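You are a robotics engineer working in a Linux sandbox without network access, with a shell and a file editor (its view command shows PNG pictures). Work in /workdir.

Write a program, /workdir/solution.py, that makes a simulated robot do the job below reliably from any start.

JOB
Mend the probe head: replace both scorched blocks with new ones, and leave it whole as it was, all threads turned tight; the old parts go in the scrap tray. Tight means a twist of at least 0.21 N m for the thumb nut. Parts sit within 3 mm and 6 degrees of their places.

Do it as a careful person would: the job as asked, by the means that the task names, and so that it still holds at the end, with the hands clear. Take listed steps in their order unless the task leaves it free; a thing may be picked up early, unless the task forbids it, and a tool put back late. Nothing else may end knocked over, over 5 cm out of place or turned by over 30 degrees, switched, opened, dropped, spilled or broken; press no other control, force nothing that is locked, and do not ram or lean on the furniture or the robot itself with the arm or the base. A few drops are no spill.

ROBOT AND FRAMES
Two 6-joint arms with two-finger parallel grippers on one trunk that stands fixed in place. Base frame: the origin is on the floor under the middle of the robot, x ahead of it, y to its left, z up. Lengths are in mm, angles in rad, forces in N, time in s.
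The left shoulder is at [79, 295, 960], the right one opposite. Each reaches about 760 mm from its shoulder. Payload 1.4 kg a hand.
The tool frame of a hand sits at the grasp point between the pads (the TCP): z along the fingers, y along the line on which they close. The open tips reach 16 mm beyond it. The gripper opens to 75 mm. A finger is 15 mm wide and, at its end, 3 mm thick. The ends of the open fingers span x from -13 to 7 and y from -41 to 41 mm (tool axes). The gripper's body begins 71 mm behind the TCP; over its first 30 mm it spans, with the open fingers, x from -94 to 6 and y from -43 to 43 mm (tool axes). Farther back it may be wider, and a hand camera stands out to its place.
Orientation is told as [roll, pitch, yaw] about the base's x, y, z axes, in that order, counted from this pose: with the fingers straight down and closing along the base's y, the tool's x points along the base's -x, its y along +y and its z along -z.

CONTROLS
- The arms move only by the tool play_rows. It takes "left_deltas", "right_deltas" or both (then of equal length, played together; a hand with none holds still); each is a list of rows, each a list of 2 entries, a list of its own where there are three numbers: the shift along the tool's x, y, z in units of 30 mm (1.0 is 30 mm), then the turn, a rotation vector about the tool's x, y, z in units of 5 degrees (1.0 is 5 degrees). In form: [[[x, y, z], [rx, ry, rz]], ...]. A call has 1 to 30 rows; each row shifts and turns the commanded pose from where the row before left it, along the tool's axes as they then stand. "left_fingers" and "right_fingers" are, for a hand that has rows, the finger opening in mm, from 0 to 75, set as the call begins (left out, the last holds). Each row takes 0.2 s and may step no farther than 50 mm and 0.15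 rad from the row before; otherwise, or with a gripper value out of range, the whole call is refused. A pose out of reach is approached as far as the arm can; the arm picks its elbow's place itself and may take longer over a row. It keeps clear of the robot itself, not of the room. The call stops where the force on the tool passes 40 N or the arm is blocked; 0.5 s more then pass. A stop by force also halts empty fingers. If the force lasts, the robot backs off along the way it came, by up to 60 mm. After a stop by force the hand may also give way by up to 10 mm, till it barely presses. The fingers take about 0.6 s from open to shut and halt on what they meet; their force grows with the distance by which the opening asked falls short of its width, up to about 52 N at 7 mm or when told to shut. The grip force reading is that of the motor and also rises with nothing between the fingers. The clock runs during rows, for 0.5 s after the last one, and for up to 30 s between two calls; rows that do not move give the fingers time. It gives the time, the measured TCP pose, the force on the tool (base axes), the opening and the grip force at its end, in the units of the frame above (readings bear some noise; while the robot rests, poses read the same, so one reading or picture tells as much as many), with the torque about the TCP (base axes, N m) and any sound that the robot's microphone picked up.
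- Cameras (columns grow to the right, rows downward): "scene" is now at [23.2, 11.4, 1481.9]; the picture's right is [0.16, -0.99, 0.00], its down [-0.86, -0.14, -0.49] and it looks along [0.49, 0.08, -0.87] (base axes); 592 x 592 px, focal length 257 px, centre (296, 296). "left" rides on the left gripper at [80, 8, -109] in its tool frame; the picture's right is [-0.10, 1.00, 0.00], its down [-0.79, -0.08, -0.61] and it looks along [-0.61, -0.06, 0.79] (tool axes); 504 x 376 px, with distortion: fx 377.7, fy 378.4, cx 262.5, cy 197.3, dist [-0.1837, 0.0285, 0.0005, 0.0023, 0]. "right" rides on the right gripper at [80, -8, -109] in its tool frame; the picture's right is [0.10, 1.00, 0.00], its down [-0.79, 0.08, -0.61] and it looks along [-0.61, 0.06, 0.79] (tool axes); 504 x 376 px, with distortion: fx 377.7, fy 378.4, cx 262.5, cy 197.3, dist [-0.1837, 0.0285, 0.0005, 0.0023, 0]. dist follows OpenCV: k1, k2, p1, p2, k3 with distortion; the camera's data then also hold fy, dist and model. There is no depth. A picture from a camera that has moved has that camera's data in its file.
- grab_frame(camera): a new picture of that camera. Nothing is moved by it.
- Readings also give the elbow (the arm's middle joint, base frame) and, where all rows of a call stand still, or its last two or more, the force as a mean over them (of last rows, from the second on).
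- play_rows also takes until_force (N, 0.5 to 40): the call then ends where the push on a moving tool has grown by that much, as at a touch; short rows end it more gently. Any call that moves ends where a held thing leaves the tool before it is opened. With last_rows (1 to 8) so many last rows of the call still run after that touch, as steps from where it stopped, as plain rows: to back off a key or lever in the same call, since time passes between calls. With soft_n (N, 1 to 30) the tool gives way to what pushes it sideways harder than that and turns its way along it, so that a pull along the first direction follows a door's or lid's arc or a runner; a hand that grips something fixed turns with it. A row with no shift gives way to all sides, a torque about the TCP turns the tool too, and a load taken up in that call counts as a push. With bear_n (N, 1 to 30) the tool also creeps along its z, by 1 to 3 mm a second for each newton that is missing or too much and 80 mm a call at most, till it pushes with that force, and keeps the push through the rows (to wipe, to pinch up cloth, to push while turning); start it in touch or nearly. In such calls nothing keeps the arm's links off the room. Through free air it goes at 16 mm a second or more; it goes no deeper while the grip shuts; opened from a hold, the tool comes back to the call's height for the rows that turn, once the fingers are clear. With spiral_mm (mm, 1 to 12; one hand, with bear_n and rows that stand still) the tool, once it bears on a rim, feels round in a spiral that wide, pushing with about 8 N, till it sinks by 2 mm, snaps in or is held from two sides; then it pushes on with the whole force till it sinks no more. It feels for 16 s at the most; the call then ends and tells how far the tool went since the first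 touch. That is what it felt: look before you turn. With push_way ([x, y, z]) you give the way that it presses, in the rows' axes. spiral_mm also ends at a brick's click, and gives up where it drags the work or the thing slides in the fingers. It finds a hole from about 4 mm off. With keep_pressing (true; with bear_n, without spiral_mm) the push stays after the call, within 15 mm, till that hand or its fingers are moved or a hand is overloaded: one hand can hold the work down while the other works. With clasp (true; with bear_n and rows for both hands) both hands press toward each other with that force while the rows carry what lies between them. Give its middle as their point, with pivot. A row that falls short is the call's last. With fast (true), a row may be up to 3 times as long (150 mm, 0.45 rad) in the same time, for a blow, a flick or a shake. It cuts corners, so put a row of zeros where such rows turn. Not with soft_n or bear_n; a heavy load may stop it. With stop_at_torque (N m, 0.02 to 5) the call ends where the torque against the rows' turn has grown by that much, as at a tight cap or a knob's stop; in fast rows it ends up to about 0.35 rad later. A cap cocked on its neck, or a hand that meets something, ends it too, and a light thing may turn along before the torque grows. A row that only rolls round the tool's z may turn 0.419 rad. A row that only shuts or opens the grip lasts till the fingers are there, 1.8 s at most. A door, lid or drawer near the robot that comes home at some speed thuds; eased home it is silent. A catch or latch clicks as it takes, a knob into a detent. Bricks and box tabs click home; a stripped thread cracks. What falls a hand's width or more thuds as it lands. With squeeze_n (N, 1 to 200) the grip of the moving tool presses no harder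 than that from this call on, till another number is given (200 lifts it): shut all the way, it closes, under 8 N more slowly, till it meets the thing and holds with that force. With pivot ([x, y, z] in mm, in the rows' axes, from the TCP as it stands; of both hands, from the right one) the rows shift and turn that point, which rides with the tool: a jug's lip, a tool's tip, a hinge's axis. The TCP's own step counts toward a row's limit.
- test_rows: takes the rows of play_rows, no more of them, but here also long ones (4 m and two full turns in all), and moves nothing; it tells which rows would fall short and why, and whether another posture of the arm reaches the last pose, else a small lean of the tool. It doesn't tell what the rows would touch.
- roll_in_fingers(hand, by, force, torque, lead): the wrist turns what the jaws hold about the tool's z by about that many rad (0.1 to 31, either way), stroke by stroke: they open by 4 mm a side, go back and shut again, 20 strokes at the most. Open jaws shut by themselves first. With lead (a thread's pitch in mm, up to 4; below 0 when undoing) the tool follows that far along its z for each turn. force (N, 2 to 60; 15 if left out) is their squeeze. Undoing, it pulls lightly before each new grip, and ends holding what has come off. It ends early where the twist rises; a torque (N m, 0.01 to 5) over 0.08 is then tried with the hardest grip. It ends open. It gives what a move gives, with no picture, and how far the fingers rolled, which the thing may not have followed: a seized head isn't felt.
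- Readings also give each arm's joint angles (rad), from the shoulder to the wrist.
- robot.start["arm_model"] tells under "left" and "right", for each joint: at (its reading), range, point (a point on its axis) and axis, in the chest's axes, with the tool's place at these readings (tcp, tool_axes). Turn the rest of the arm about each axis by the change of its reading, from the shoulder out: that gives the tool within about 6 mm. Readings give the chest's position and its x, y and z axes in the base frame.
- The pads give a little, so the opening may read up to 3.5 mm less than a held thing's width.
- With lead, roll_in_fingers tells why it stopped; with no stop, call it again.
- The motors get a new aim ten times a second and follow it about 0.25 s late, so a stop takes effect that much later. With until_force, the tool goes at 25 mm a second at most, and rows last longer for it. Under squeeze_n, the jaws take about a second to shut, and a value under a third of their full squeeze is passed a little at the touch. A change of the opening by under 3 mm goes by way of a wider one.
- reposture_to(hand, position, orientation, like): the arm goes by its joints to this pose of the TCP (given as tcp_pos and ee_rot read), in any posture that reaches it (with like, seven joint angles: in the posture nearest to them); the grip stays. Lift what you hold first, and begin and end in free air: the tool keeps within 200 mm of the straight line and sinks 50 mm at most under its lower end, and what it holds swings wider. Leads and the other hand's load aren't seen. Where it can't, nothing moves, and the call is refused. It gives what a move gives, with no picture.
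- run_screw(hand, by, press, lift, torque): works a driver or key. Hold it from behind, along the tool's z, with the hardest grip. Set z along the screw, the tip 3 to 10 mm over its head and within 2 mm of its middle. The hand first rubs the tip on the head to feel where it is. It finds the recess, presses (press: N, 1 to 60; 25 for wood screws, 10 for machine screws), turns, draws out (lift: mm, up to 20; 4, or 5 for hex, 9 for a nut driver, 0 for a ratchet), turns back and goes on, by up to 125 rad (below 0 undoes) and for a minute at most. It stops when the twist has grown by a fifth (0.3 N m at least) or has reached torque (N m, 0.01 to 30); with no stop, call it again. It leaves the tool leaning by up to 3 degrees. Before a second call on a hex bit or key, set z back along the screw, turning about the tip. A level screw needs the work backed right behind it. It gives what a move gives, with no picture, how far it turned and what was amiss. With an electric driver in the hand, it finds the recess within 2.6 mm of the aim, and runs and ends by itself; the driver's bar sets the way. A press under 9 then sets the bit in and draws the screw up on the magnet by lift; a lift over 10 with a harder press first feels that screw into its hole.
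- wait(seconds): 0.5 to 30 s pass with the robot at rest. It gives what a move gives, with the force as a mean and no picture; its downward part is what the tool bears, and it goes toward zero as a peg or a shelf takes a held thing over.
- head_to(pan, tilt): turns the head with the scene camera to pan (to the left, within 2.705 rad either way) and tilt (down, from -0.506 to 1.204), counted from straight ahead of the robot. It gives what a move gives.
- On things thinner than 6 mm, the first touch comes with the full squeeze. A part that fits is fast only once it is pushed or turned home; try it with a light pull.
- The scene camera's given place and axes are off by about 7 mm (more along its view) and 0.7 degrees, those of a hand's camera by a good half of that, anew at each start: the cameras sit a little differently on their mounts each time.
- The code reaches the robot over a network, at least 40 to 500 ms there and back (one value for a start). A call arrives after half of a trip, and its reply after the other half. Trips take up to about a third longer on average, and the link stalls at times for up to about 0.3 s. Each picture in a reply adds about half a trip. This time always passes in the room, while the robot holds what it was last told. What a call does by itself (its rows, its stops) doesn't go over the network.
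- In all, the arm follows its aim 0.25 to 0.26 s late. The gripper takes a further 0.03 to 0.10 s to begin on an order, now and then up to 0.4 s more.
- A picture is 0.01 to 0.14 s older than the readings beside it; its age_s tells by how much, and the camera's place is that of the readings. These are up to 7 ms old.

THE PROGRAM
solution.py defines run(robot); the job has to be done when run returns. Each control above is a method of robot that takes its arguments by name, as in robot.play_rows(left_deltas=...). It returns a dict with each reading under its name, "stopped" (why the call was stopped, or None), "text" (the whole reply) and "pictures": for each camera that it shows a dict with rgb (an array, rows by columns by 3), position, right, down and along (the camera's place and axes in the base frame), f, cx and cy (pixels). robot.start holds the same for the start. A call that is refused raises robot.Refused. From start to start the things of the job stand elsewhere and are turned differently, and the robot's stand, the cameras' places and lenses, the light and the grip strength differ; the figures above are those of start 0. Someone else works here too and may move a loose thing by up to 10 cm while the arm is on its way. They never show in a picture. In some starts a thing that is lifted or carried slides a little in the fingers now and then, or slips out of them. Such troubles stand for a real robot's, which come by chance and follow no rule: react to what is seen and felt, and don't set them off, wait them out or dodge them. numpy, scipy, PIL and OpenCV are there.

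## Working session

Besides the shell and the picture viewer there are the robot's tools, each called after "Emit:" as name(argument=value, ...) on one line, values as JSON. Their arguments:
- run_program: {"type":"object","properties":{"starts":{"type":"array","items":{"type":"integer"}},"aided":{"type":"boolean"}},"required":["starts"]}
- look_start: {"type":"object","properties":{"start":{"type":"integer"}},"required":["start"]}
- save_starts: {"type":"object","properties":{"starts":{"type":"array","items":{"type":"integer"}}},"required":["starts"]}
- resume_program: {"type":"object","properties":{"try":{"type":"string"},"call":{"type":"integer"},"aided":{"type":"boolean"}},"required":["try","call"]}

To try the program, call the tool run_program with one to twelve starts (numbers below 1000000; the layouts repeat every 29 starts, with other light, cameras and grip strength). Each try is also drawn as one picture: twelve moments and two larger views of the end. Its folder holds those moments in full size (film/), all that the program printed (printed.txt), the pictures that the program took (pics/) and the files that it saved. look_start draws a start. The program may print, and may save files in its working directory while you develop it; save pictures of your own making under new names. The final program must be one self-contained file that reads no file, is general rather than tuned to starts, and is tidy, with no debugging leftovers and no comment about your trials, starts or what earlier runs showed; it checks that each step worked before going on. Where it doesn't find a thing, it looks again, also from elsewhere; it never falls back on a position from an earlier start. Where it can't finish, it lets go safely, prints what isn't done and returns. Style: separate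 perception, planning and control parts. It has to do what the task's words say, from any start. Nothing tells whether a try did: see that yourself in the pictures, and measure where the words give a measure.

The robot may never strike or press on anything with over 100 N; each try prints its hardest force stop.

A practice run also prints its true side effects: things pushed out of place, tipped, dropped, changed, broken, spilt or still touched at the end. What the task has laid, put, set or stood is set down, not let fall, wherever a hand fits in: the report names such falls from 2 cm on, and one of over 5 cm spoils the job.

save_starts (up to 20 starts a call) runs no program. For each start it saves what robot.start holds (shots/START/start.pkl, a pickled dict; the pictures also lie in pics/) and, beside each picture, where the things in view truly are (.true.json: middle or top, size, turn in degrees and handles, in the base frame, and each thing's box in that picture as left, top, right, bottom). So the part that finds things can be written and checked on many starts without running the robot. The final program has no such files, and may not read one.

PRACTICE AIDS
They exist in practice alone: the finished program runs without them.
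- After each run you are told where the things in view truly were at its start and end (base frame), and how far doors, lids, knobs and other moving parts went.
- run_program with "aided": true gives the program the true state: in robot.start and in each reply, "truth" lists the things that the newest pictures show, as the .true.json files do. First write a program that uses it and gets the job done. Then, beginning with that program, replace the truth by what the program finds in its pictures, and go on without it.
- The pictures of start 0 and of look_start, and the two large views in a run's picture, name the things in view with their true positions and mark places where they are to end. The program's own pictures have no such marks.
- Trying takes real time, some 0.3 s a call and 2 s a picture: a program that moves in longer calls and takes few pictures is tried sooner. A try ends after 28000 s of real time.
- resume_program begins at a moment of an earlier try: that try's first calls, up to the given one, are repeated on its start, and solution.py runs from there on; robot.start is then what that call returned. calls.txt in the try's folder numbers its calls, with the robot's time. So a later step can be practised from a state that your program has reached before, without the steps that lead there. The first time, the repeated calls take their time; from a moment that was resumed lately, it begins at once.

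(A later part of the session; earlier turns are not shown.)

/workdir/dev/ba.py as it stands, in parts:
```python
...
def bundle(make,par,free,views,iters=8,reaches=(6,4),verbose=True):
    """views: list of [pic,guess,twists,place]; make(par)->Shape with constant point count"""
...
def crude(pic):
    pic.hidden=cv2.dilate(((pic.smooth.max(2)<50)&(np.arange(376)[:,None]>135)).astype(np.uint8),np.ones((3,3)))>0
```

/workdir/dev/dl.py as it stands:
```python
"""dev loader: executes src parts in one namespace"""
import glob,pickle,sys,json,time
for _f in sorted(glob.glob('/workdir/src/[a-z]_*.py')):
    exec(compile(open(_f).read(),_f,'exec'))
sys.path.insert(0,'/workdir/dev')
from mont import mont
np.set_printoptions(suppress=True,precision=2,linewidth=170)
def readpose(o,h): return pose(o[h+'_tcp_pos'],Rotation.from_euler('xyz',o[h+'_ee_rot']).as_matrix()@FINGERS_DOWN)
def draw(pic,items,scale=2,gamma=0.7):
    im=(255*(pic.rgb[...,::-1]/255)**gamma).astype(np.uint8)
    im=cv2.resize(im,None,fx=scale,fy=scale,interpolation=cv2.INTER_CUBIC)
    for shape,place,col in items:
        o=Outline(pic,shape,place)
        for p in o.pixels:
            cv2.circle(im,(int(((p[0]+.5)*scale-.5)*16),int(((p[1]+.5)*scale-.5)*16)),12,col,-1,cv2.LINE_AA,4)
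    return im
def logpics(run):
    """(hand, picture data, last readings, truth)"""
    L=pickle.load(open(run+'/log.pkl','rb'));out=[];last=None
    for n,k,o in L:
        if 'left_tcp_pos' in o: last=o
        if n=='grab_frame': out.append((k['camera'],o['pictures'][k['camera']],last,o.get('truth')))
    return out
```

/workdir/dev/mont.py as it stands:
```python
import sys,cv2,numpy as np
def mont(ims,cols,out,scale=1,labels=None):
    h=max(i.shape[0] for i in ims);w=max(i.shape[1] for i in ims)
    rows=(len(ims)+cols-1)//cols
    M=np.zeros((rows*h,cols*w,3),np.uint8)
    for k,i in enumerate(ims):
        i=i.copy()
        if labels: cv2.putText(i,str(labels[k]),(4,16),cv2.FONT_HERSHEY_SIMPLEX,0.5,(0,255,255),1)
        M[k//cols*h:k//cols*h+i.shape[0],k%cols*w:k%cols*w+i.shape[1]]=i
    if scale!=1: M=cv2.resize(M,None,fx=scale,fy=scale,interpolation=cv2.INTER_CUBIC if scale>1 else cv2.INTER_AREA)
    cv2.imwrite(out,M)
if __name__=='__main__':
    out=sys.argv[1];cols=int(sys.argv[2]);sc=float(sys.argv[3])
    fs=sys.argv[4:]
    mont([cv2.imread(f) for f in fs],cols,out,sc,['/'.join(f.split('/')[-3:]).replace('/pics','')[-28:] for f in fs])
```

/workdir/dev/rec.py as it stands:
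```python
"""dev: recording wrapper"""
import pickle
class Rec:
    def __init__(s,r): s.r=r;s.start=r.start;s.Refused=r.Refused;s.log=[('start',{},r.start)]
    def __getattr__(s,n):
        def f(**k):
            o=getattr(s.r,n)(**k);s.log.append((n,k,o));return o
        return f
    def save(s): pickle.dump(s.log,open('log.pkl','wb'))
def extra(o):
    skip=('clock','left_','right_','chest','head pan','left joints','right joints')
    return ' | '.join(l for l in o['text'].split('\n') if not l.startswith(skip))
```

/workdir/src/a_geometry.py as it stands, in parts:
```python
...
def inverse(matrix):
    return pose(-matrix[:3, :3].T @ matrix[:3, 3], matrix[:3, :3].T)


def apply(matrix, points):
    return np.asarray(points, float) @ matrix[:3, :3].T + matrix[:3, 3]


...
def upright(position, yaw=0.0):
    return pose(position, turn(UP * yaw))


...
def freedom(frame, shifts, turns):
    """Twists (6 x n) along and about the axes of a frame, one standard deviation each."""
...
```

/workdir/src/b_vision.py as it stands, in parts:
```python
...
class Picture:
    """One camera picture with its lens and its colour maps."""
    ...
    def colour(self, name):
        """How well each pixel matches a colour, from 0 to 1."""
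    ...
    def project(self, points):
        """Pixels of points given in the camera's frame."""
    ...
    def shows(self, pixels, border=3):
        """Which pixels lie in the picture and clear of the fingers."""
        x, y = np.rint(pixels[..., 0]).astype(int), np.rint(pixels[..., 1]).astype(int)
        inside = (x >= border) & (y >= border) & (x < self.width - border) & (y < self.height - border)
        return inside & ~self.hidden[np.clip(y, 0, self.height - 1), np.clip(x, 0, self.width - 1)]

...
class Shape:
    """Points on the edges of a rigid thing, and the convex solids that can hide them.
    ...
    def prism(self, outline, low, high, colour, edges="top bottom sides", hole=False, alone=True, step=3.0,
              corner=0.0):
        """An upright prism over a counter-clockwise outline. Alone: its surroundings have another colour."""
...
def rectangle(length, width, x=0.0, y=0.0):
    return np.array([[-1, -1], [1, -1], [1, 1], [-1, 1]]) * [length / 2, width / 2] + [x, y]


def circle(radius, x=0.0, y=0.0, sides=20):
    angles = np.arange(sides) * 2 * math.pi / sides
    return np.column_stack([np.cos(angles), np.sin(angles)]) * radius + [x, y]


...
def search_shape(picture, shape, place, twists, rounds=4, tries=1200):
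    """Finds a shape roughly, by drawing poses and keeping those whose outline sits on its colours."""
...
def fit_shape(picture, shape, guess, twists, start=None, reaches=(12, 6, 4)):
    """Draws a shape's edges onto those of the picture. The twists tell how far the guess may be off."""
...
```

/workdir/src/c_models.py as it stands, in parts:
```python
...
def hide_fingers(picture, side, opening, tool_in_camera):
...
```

View /workdir/v/a.png

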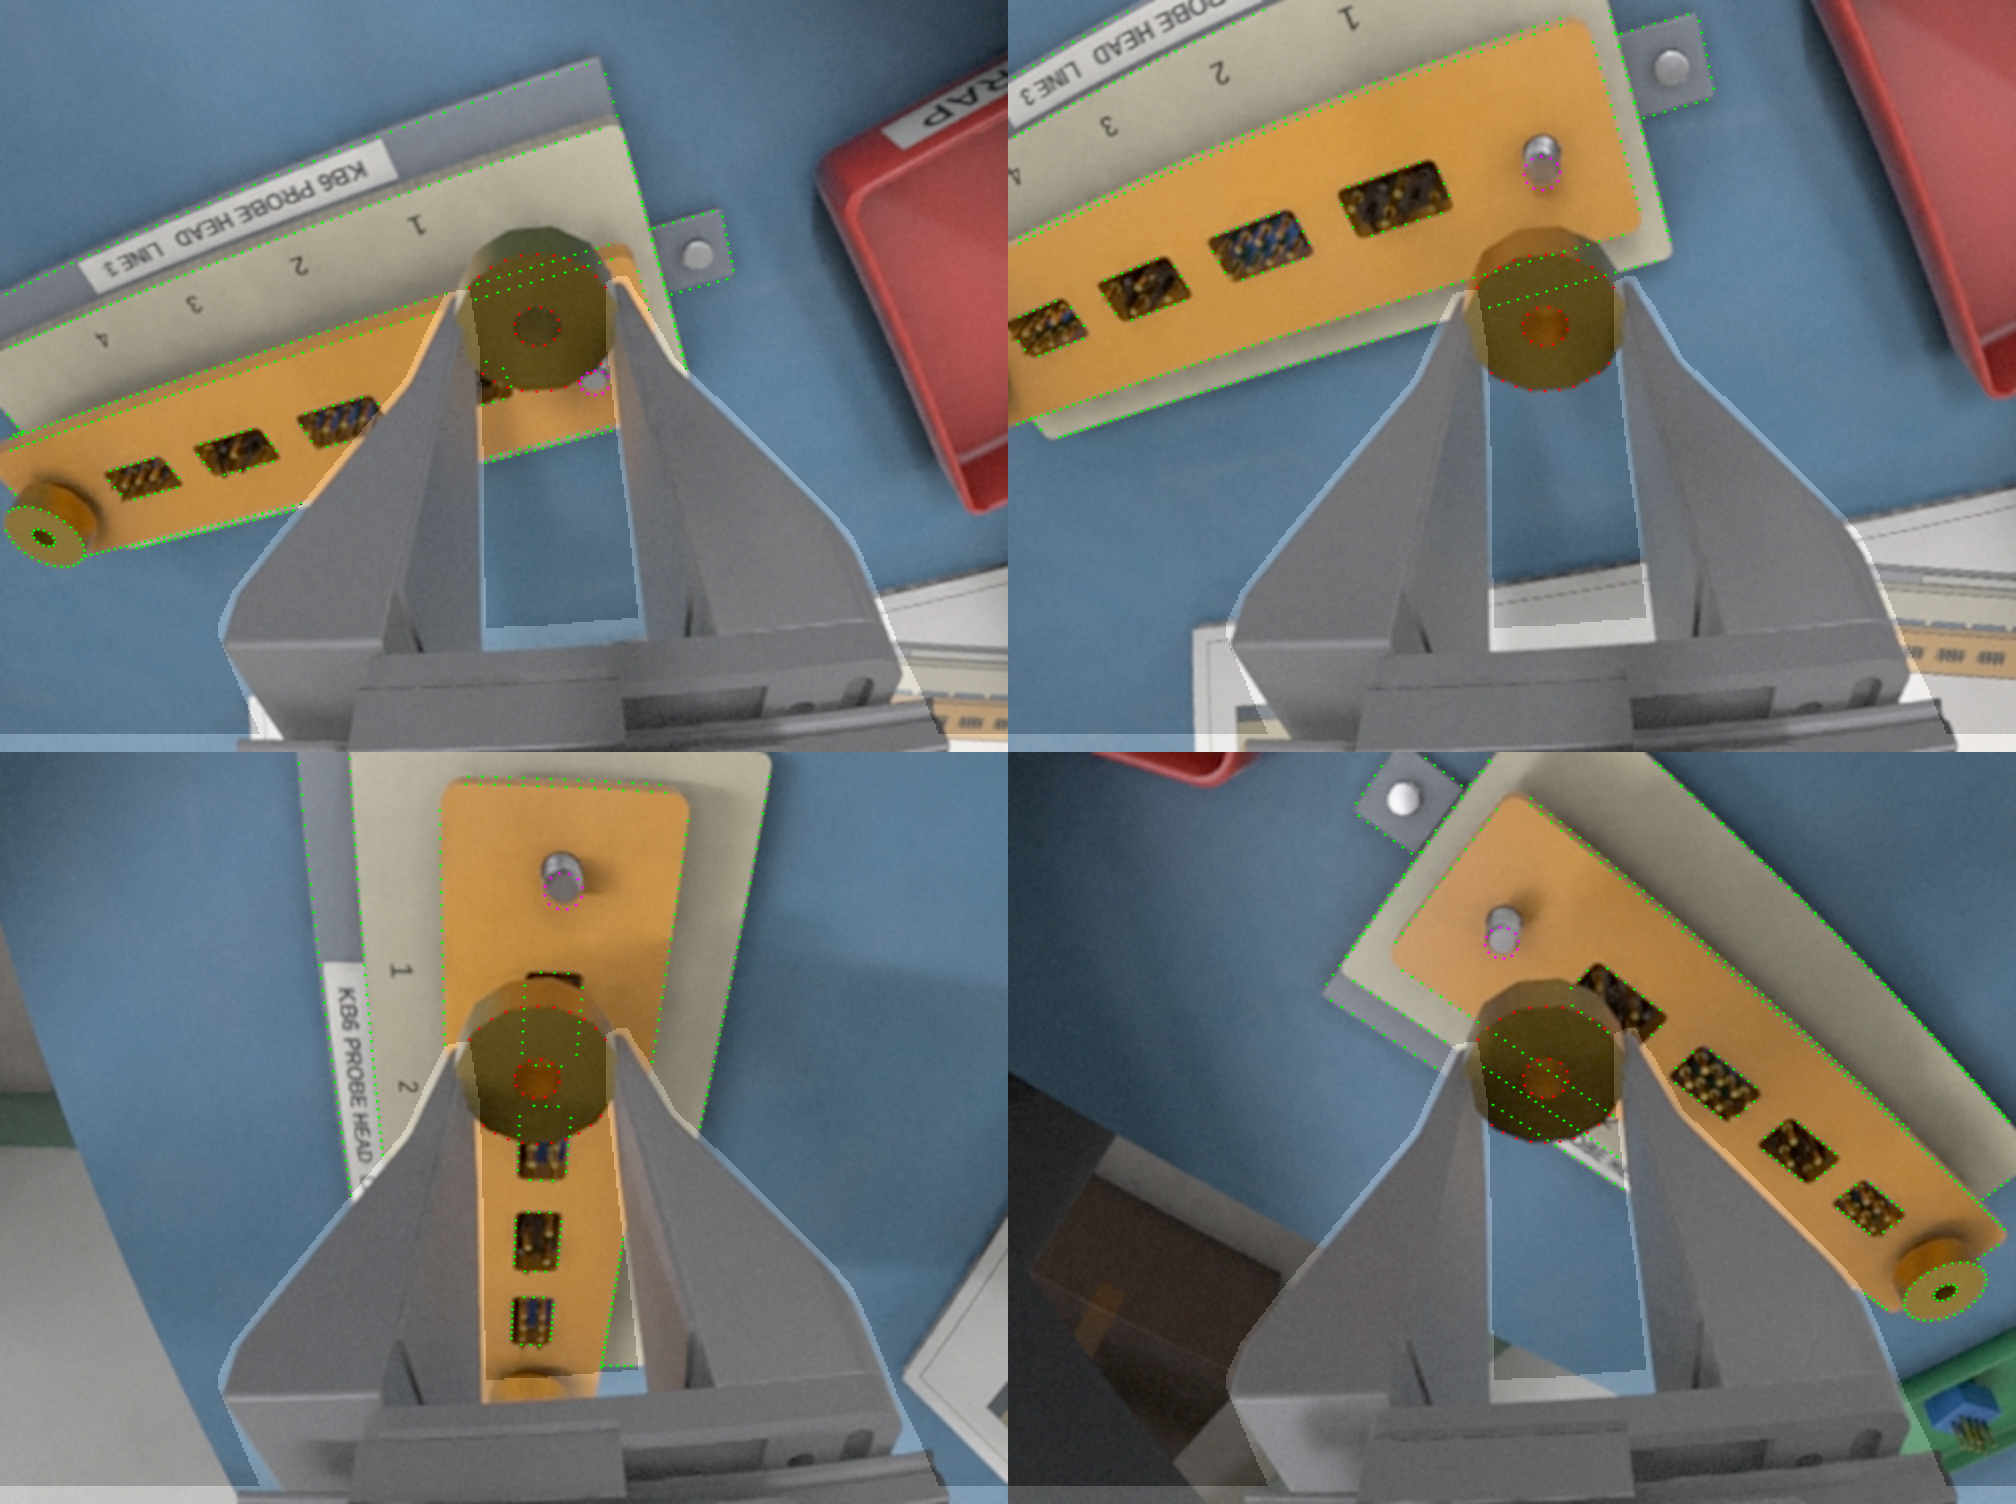

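```bash
cd /workdir; cat > dev/t11.py <<'EOF'
from ba import *
ims=[];raw=[]
for s in (0,1,2,3,4,5,6,7,8,10,16,23):
    h,d,last,tr=logpics(f'/workdir/runs/012_start{s}')[1]
    pic=Picture(d);raw.append(draw(pic,[],1)[60:420,76:516])
    X,Y=np.meshgrid(np.arange(500,-600,-2.5),np.arange(900,100,-2.5))
    px=pic.project(apply(inverse(pic.given_pose),np.stack([Y,X,0*X+720],-1))).astype(np.float32)
    im=cv2.remap(pic.rgb,px[...,0],px[...,1],cv2.INTER_CUBIC);im=(255*(np.clip(im[...,::-1],0,255)/255)**.7).astype(np.uint8).copy()
    for y in(300,-300):
        cv2.circle(im,(int((500-y)/2.5),int((900-60)/2.5)),int(520/2.5),(0,255,255),1)
    ims.append(im)
mont(raw[:8]+ims[:4]+ims[8:],4,'/workdir/v/a.png',1.1)
EOF
cd dev; python t11.py
```

```text
(no output)
```

View /workdir/v/a.png

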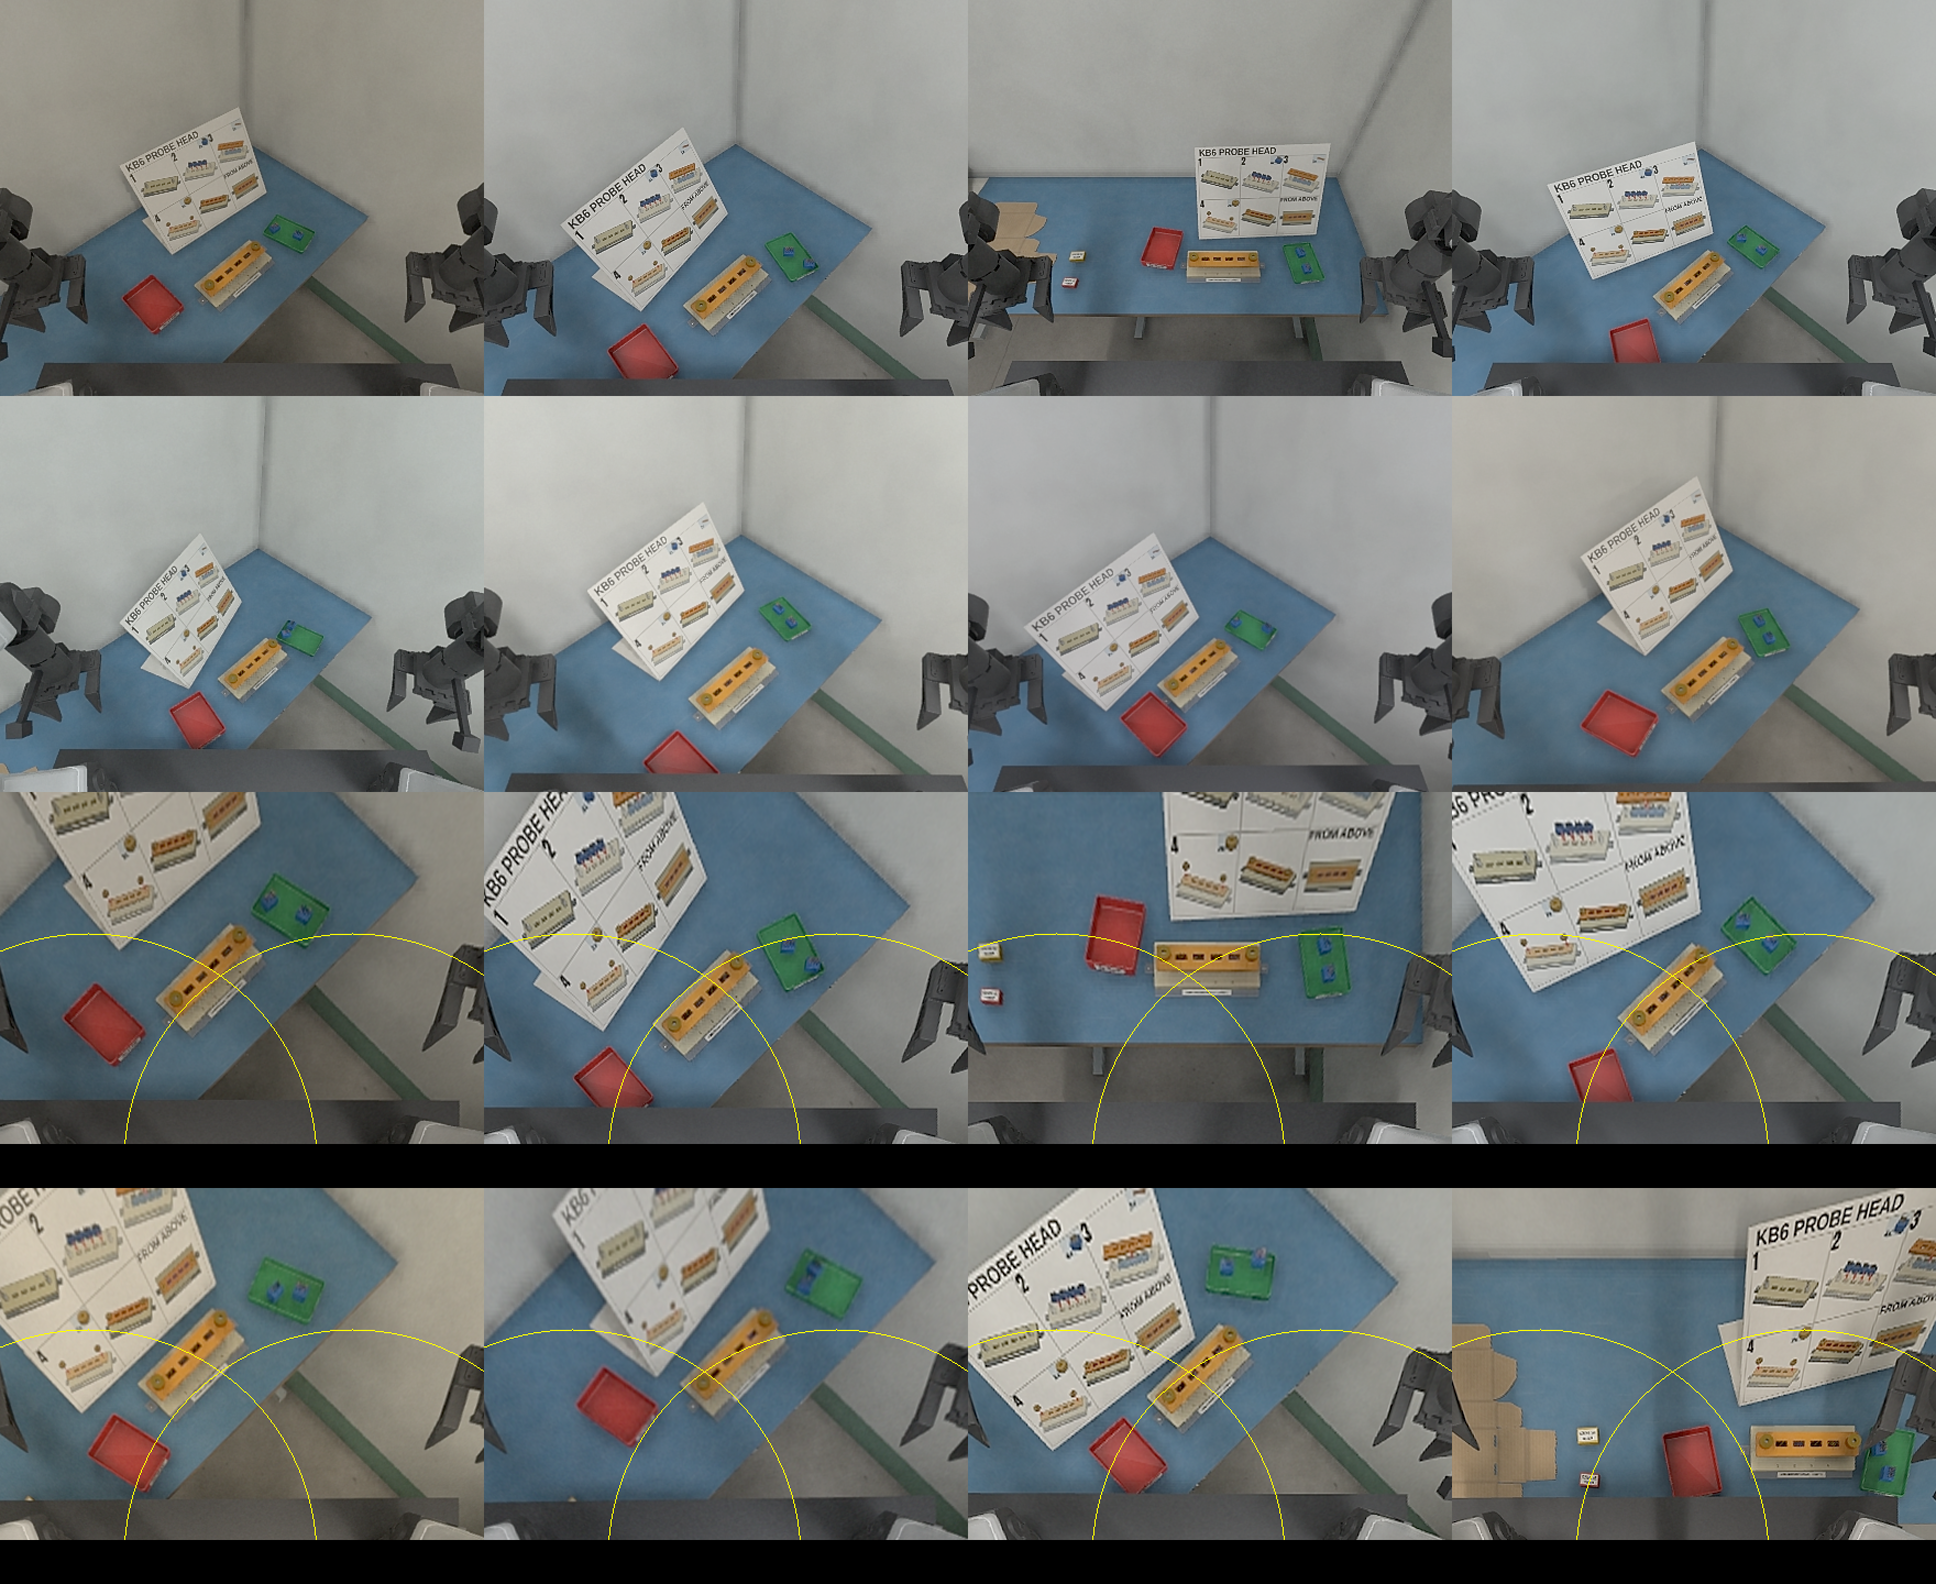

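```bash
cd /workdir; cat > dev/t12.py <<'EOF'
from ba import *
P=logpics('/workdir/runs/005_start23')
Ls=pickle.load(open('/workdir/runs/005_start23/log.pkl','rb'))
F=upright([300,-300,720],-90*DEG)
from x1 import head
B=[upright([239,-489,724],-11*DEG),upright([297,-471,724],3*DEG)]
def block(p):
    S=Shape().prism(rectangle(p['lx'],p['ly']),p['z0'],p['z1'],'blue',corner=1.5,step=2)
    return S.prism(rectangle(p['fx'],p['fy']),0,p['z0'],'dark','bottom sides',step=2,corner=1)
par=dict(lx=30,ly=24,z0=7,z1=25,fx=22,fy=14)
views=[];ims=[]
for h,d,last,tr in P[-12:]:
    if h!='right': continue
    pic=Picture(d);crude(pic)
    tic=inverse(pic.given_pose)@readpose(last,h)
    for b in B:
        g=inverse(pic.given_pose)@b
        px=pic.project(apply(g,[[0,0,16]]))
        if not pic.shows(px,30).all(): continue
        tw=freedom(g,(8,8,5),(2.5*DEG,2.5*DEG,4*DEG));S=block(par)
        f=fit_shape(pic,S,g,tw,search_shape(pic,S,g,tw))
        if f.support>.4: views.append([pic,f.place,freedom(f.place,(8,8,8),4*DEG),f.place])
print(len(views))
par=bundle(block,par,['ly','z0','z1','fx','fy'][:3],views)
for v in views[:12]:
    px=v[0].project(apply(v[3],[[0,0,16]]))[0]
    im=draw(v[0],[(block(par),v[3],(0,255,255))],4,.5);im=cv2.copyMakeBorder(im,240,240,240,240,0);x,y=(px*4).astype(int);ims.append(im[y:y+480,x:x+480])
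mont(ims,4,'/workdir/v/a.png')
EOF
cd dev; python t12.py
```

```text
20
support 0.81 rms 0.27 ly=23.95(0.08) z0=8.08(0.31) z1=23.84(0.35)
```

View /workdir/v/a.png

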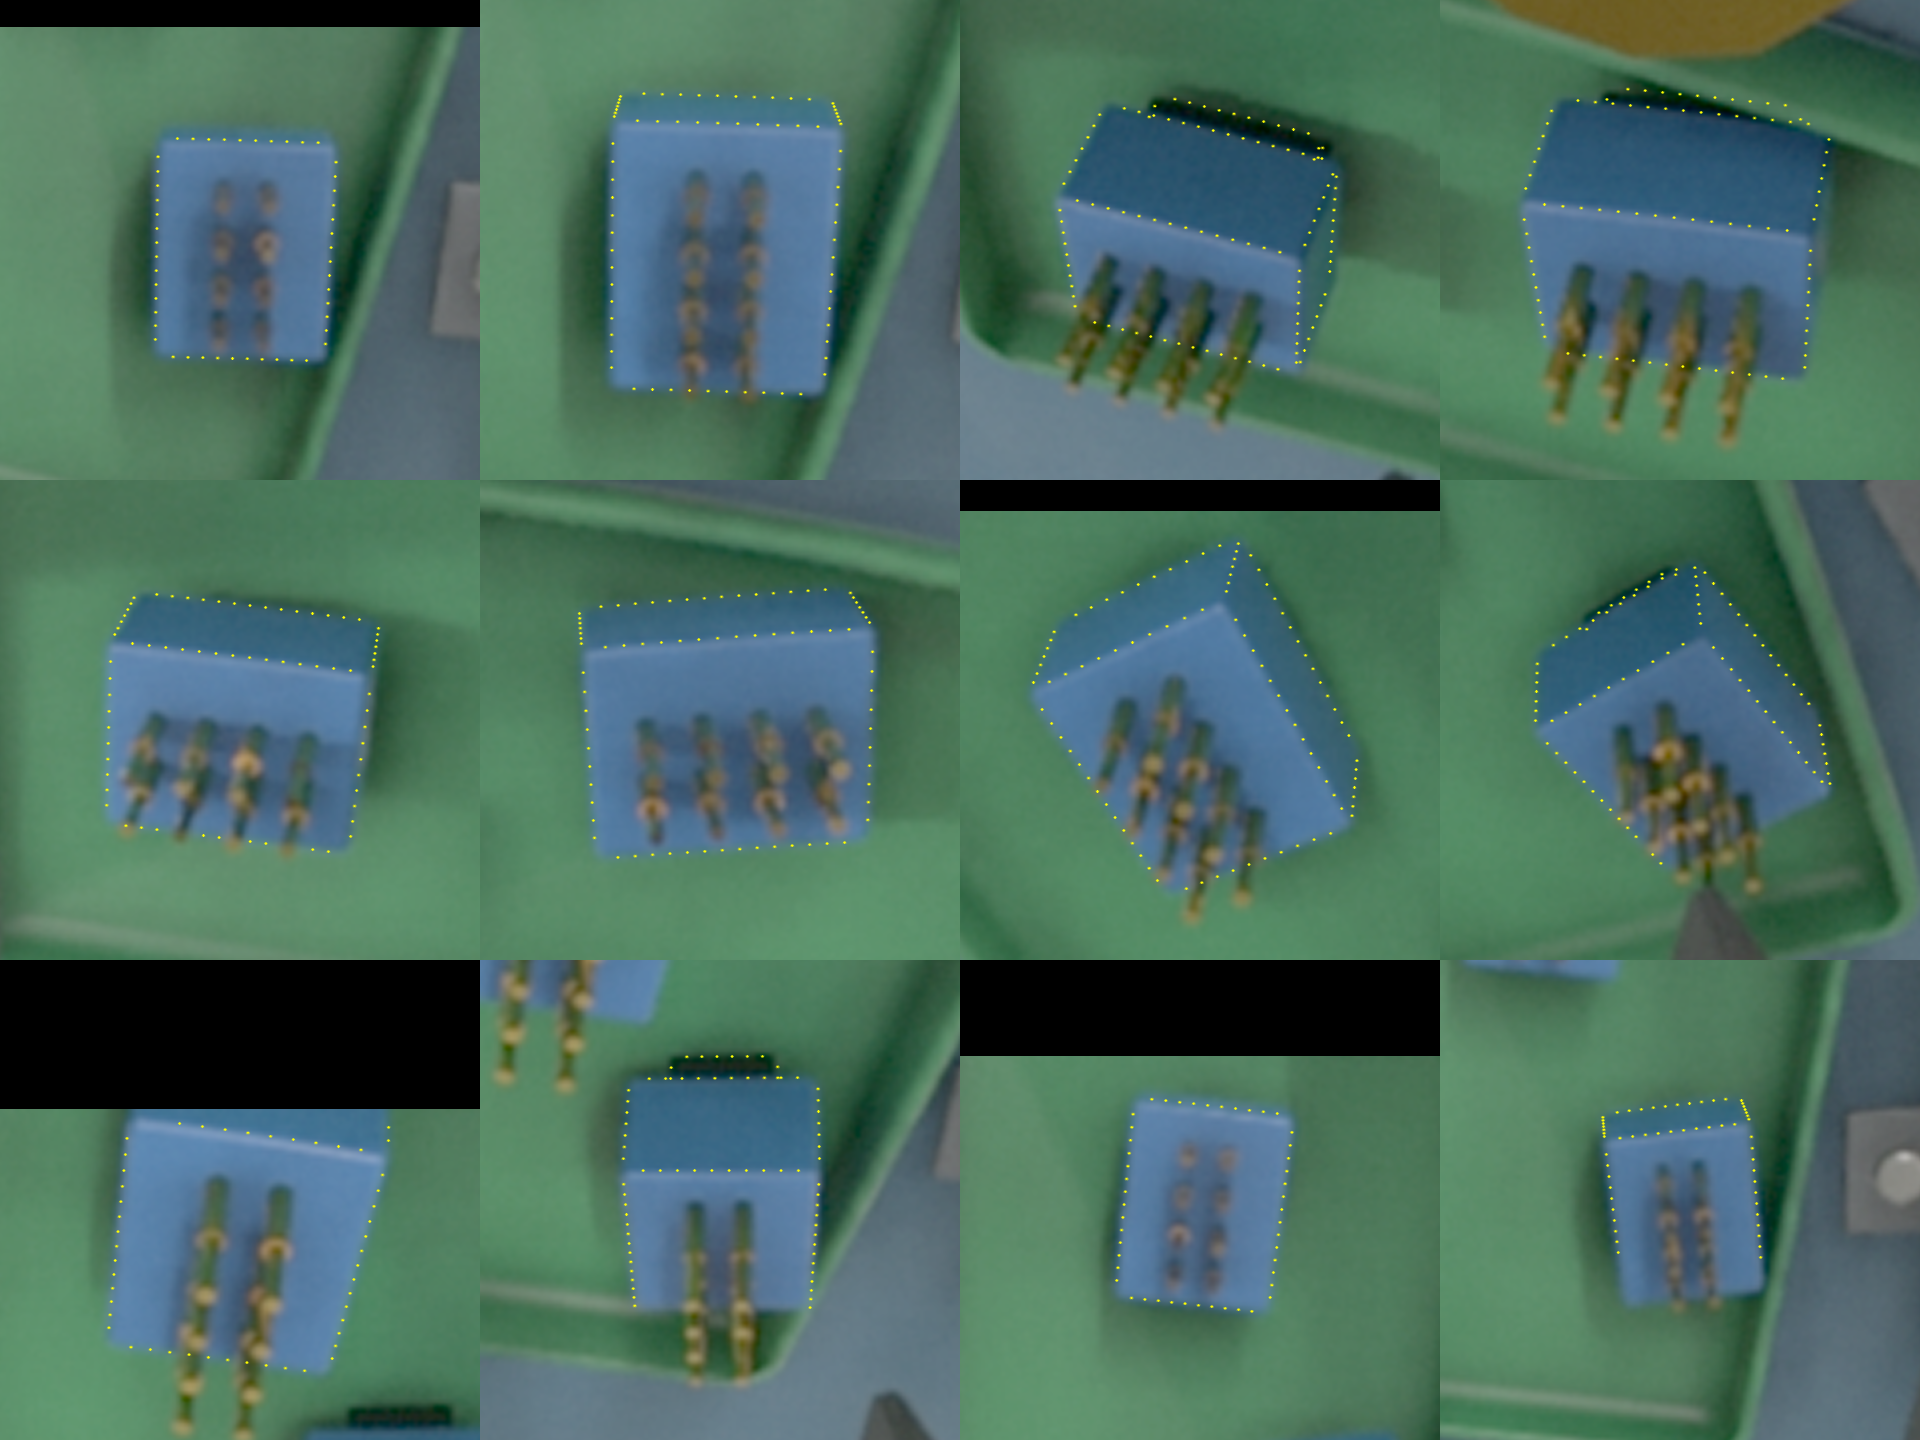

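```bash
cd /workdir
cat > dev/t13.py <<'EOF'
from dl import *
out={'left':[],'right':[],'bench':[],'plate':[],'red':[],'green':[]}
for s in range(29):
    o=pickle.load(open(f'/workdir/shots/{s}/start.pkl','rb'))
    for h in('left','right'):
        p=Picture(o['pictures'][h]);tic=inverse(p.given_pose)@readpose(o,h);hide_fingers(p,h,75,tic)
        m=cv2.erode(p.hidden.astype(np.uint8),np.ones((25,25)))>0
        out[h].append(np.r_[np.median(p.chroma[m],0),np.median(p.smooth[m].mean(1))])
    p=Picture(o['pictures']['scene'])
    for n,c in(('bench','bench'),('plate','orange'),('red','red'),('green','green')):
        m=cv2.erode((p.colour(c)>.4).astype(np.uint8),np.ones((3,3)))>0
        if m.sum()>20: out[n].append(np.r_[np.median(p.chroma[m],0),np.median(p.smooth[m].mean(1))])
for k,v in out.items():
    v=np.array(v);print(k,len(v),v.mean(0),v.std(0),v.min(0),v.max(0))
EOF
cd dev; python t13.py
```

```text
left 29 [ 0.01 -0.04 38.7 ] [0.04 0.04 5.07] [-0.09 -0.11 26.67] [ 0.08  0.04 49.64]
right 29 [-0.   -0.04 39.16] [0.03 0.04 6.99] [-0.06 -0.18 24.17] [ 0.1   0.02 56.48]
bench 29 [-0.36  0.2  73.68] [0.03 0.04 7.85] [-0.42  0.11 59.01] [-0.31  0.26 87.14]
plate 29 [ 0.45 -0.87 71.02] [ 0.03  0.06 18.79] [ 0.4  -0.99 18.18] [  0.5   -0.76 100.99]
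red 29 [ 1.08 -0.09 57.95] [0.09 0.05 8.09] [ 0.84 -0.2  40.72] [ 1.23 -0.03 73.11]
green 25 [-0.9  -0.52 50.28] [0.16 0.05 8.56] [-1.41 -0.62 28.88] [-0.73 -0.43 63.46]
```

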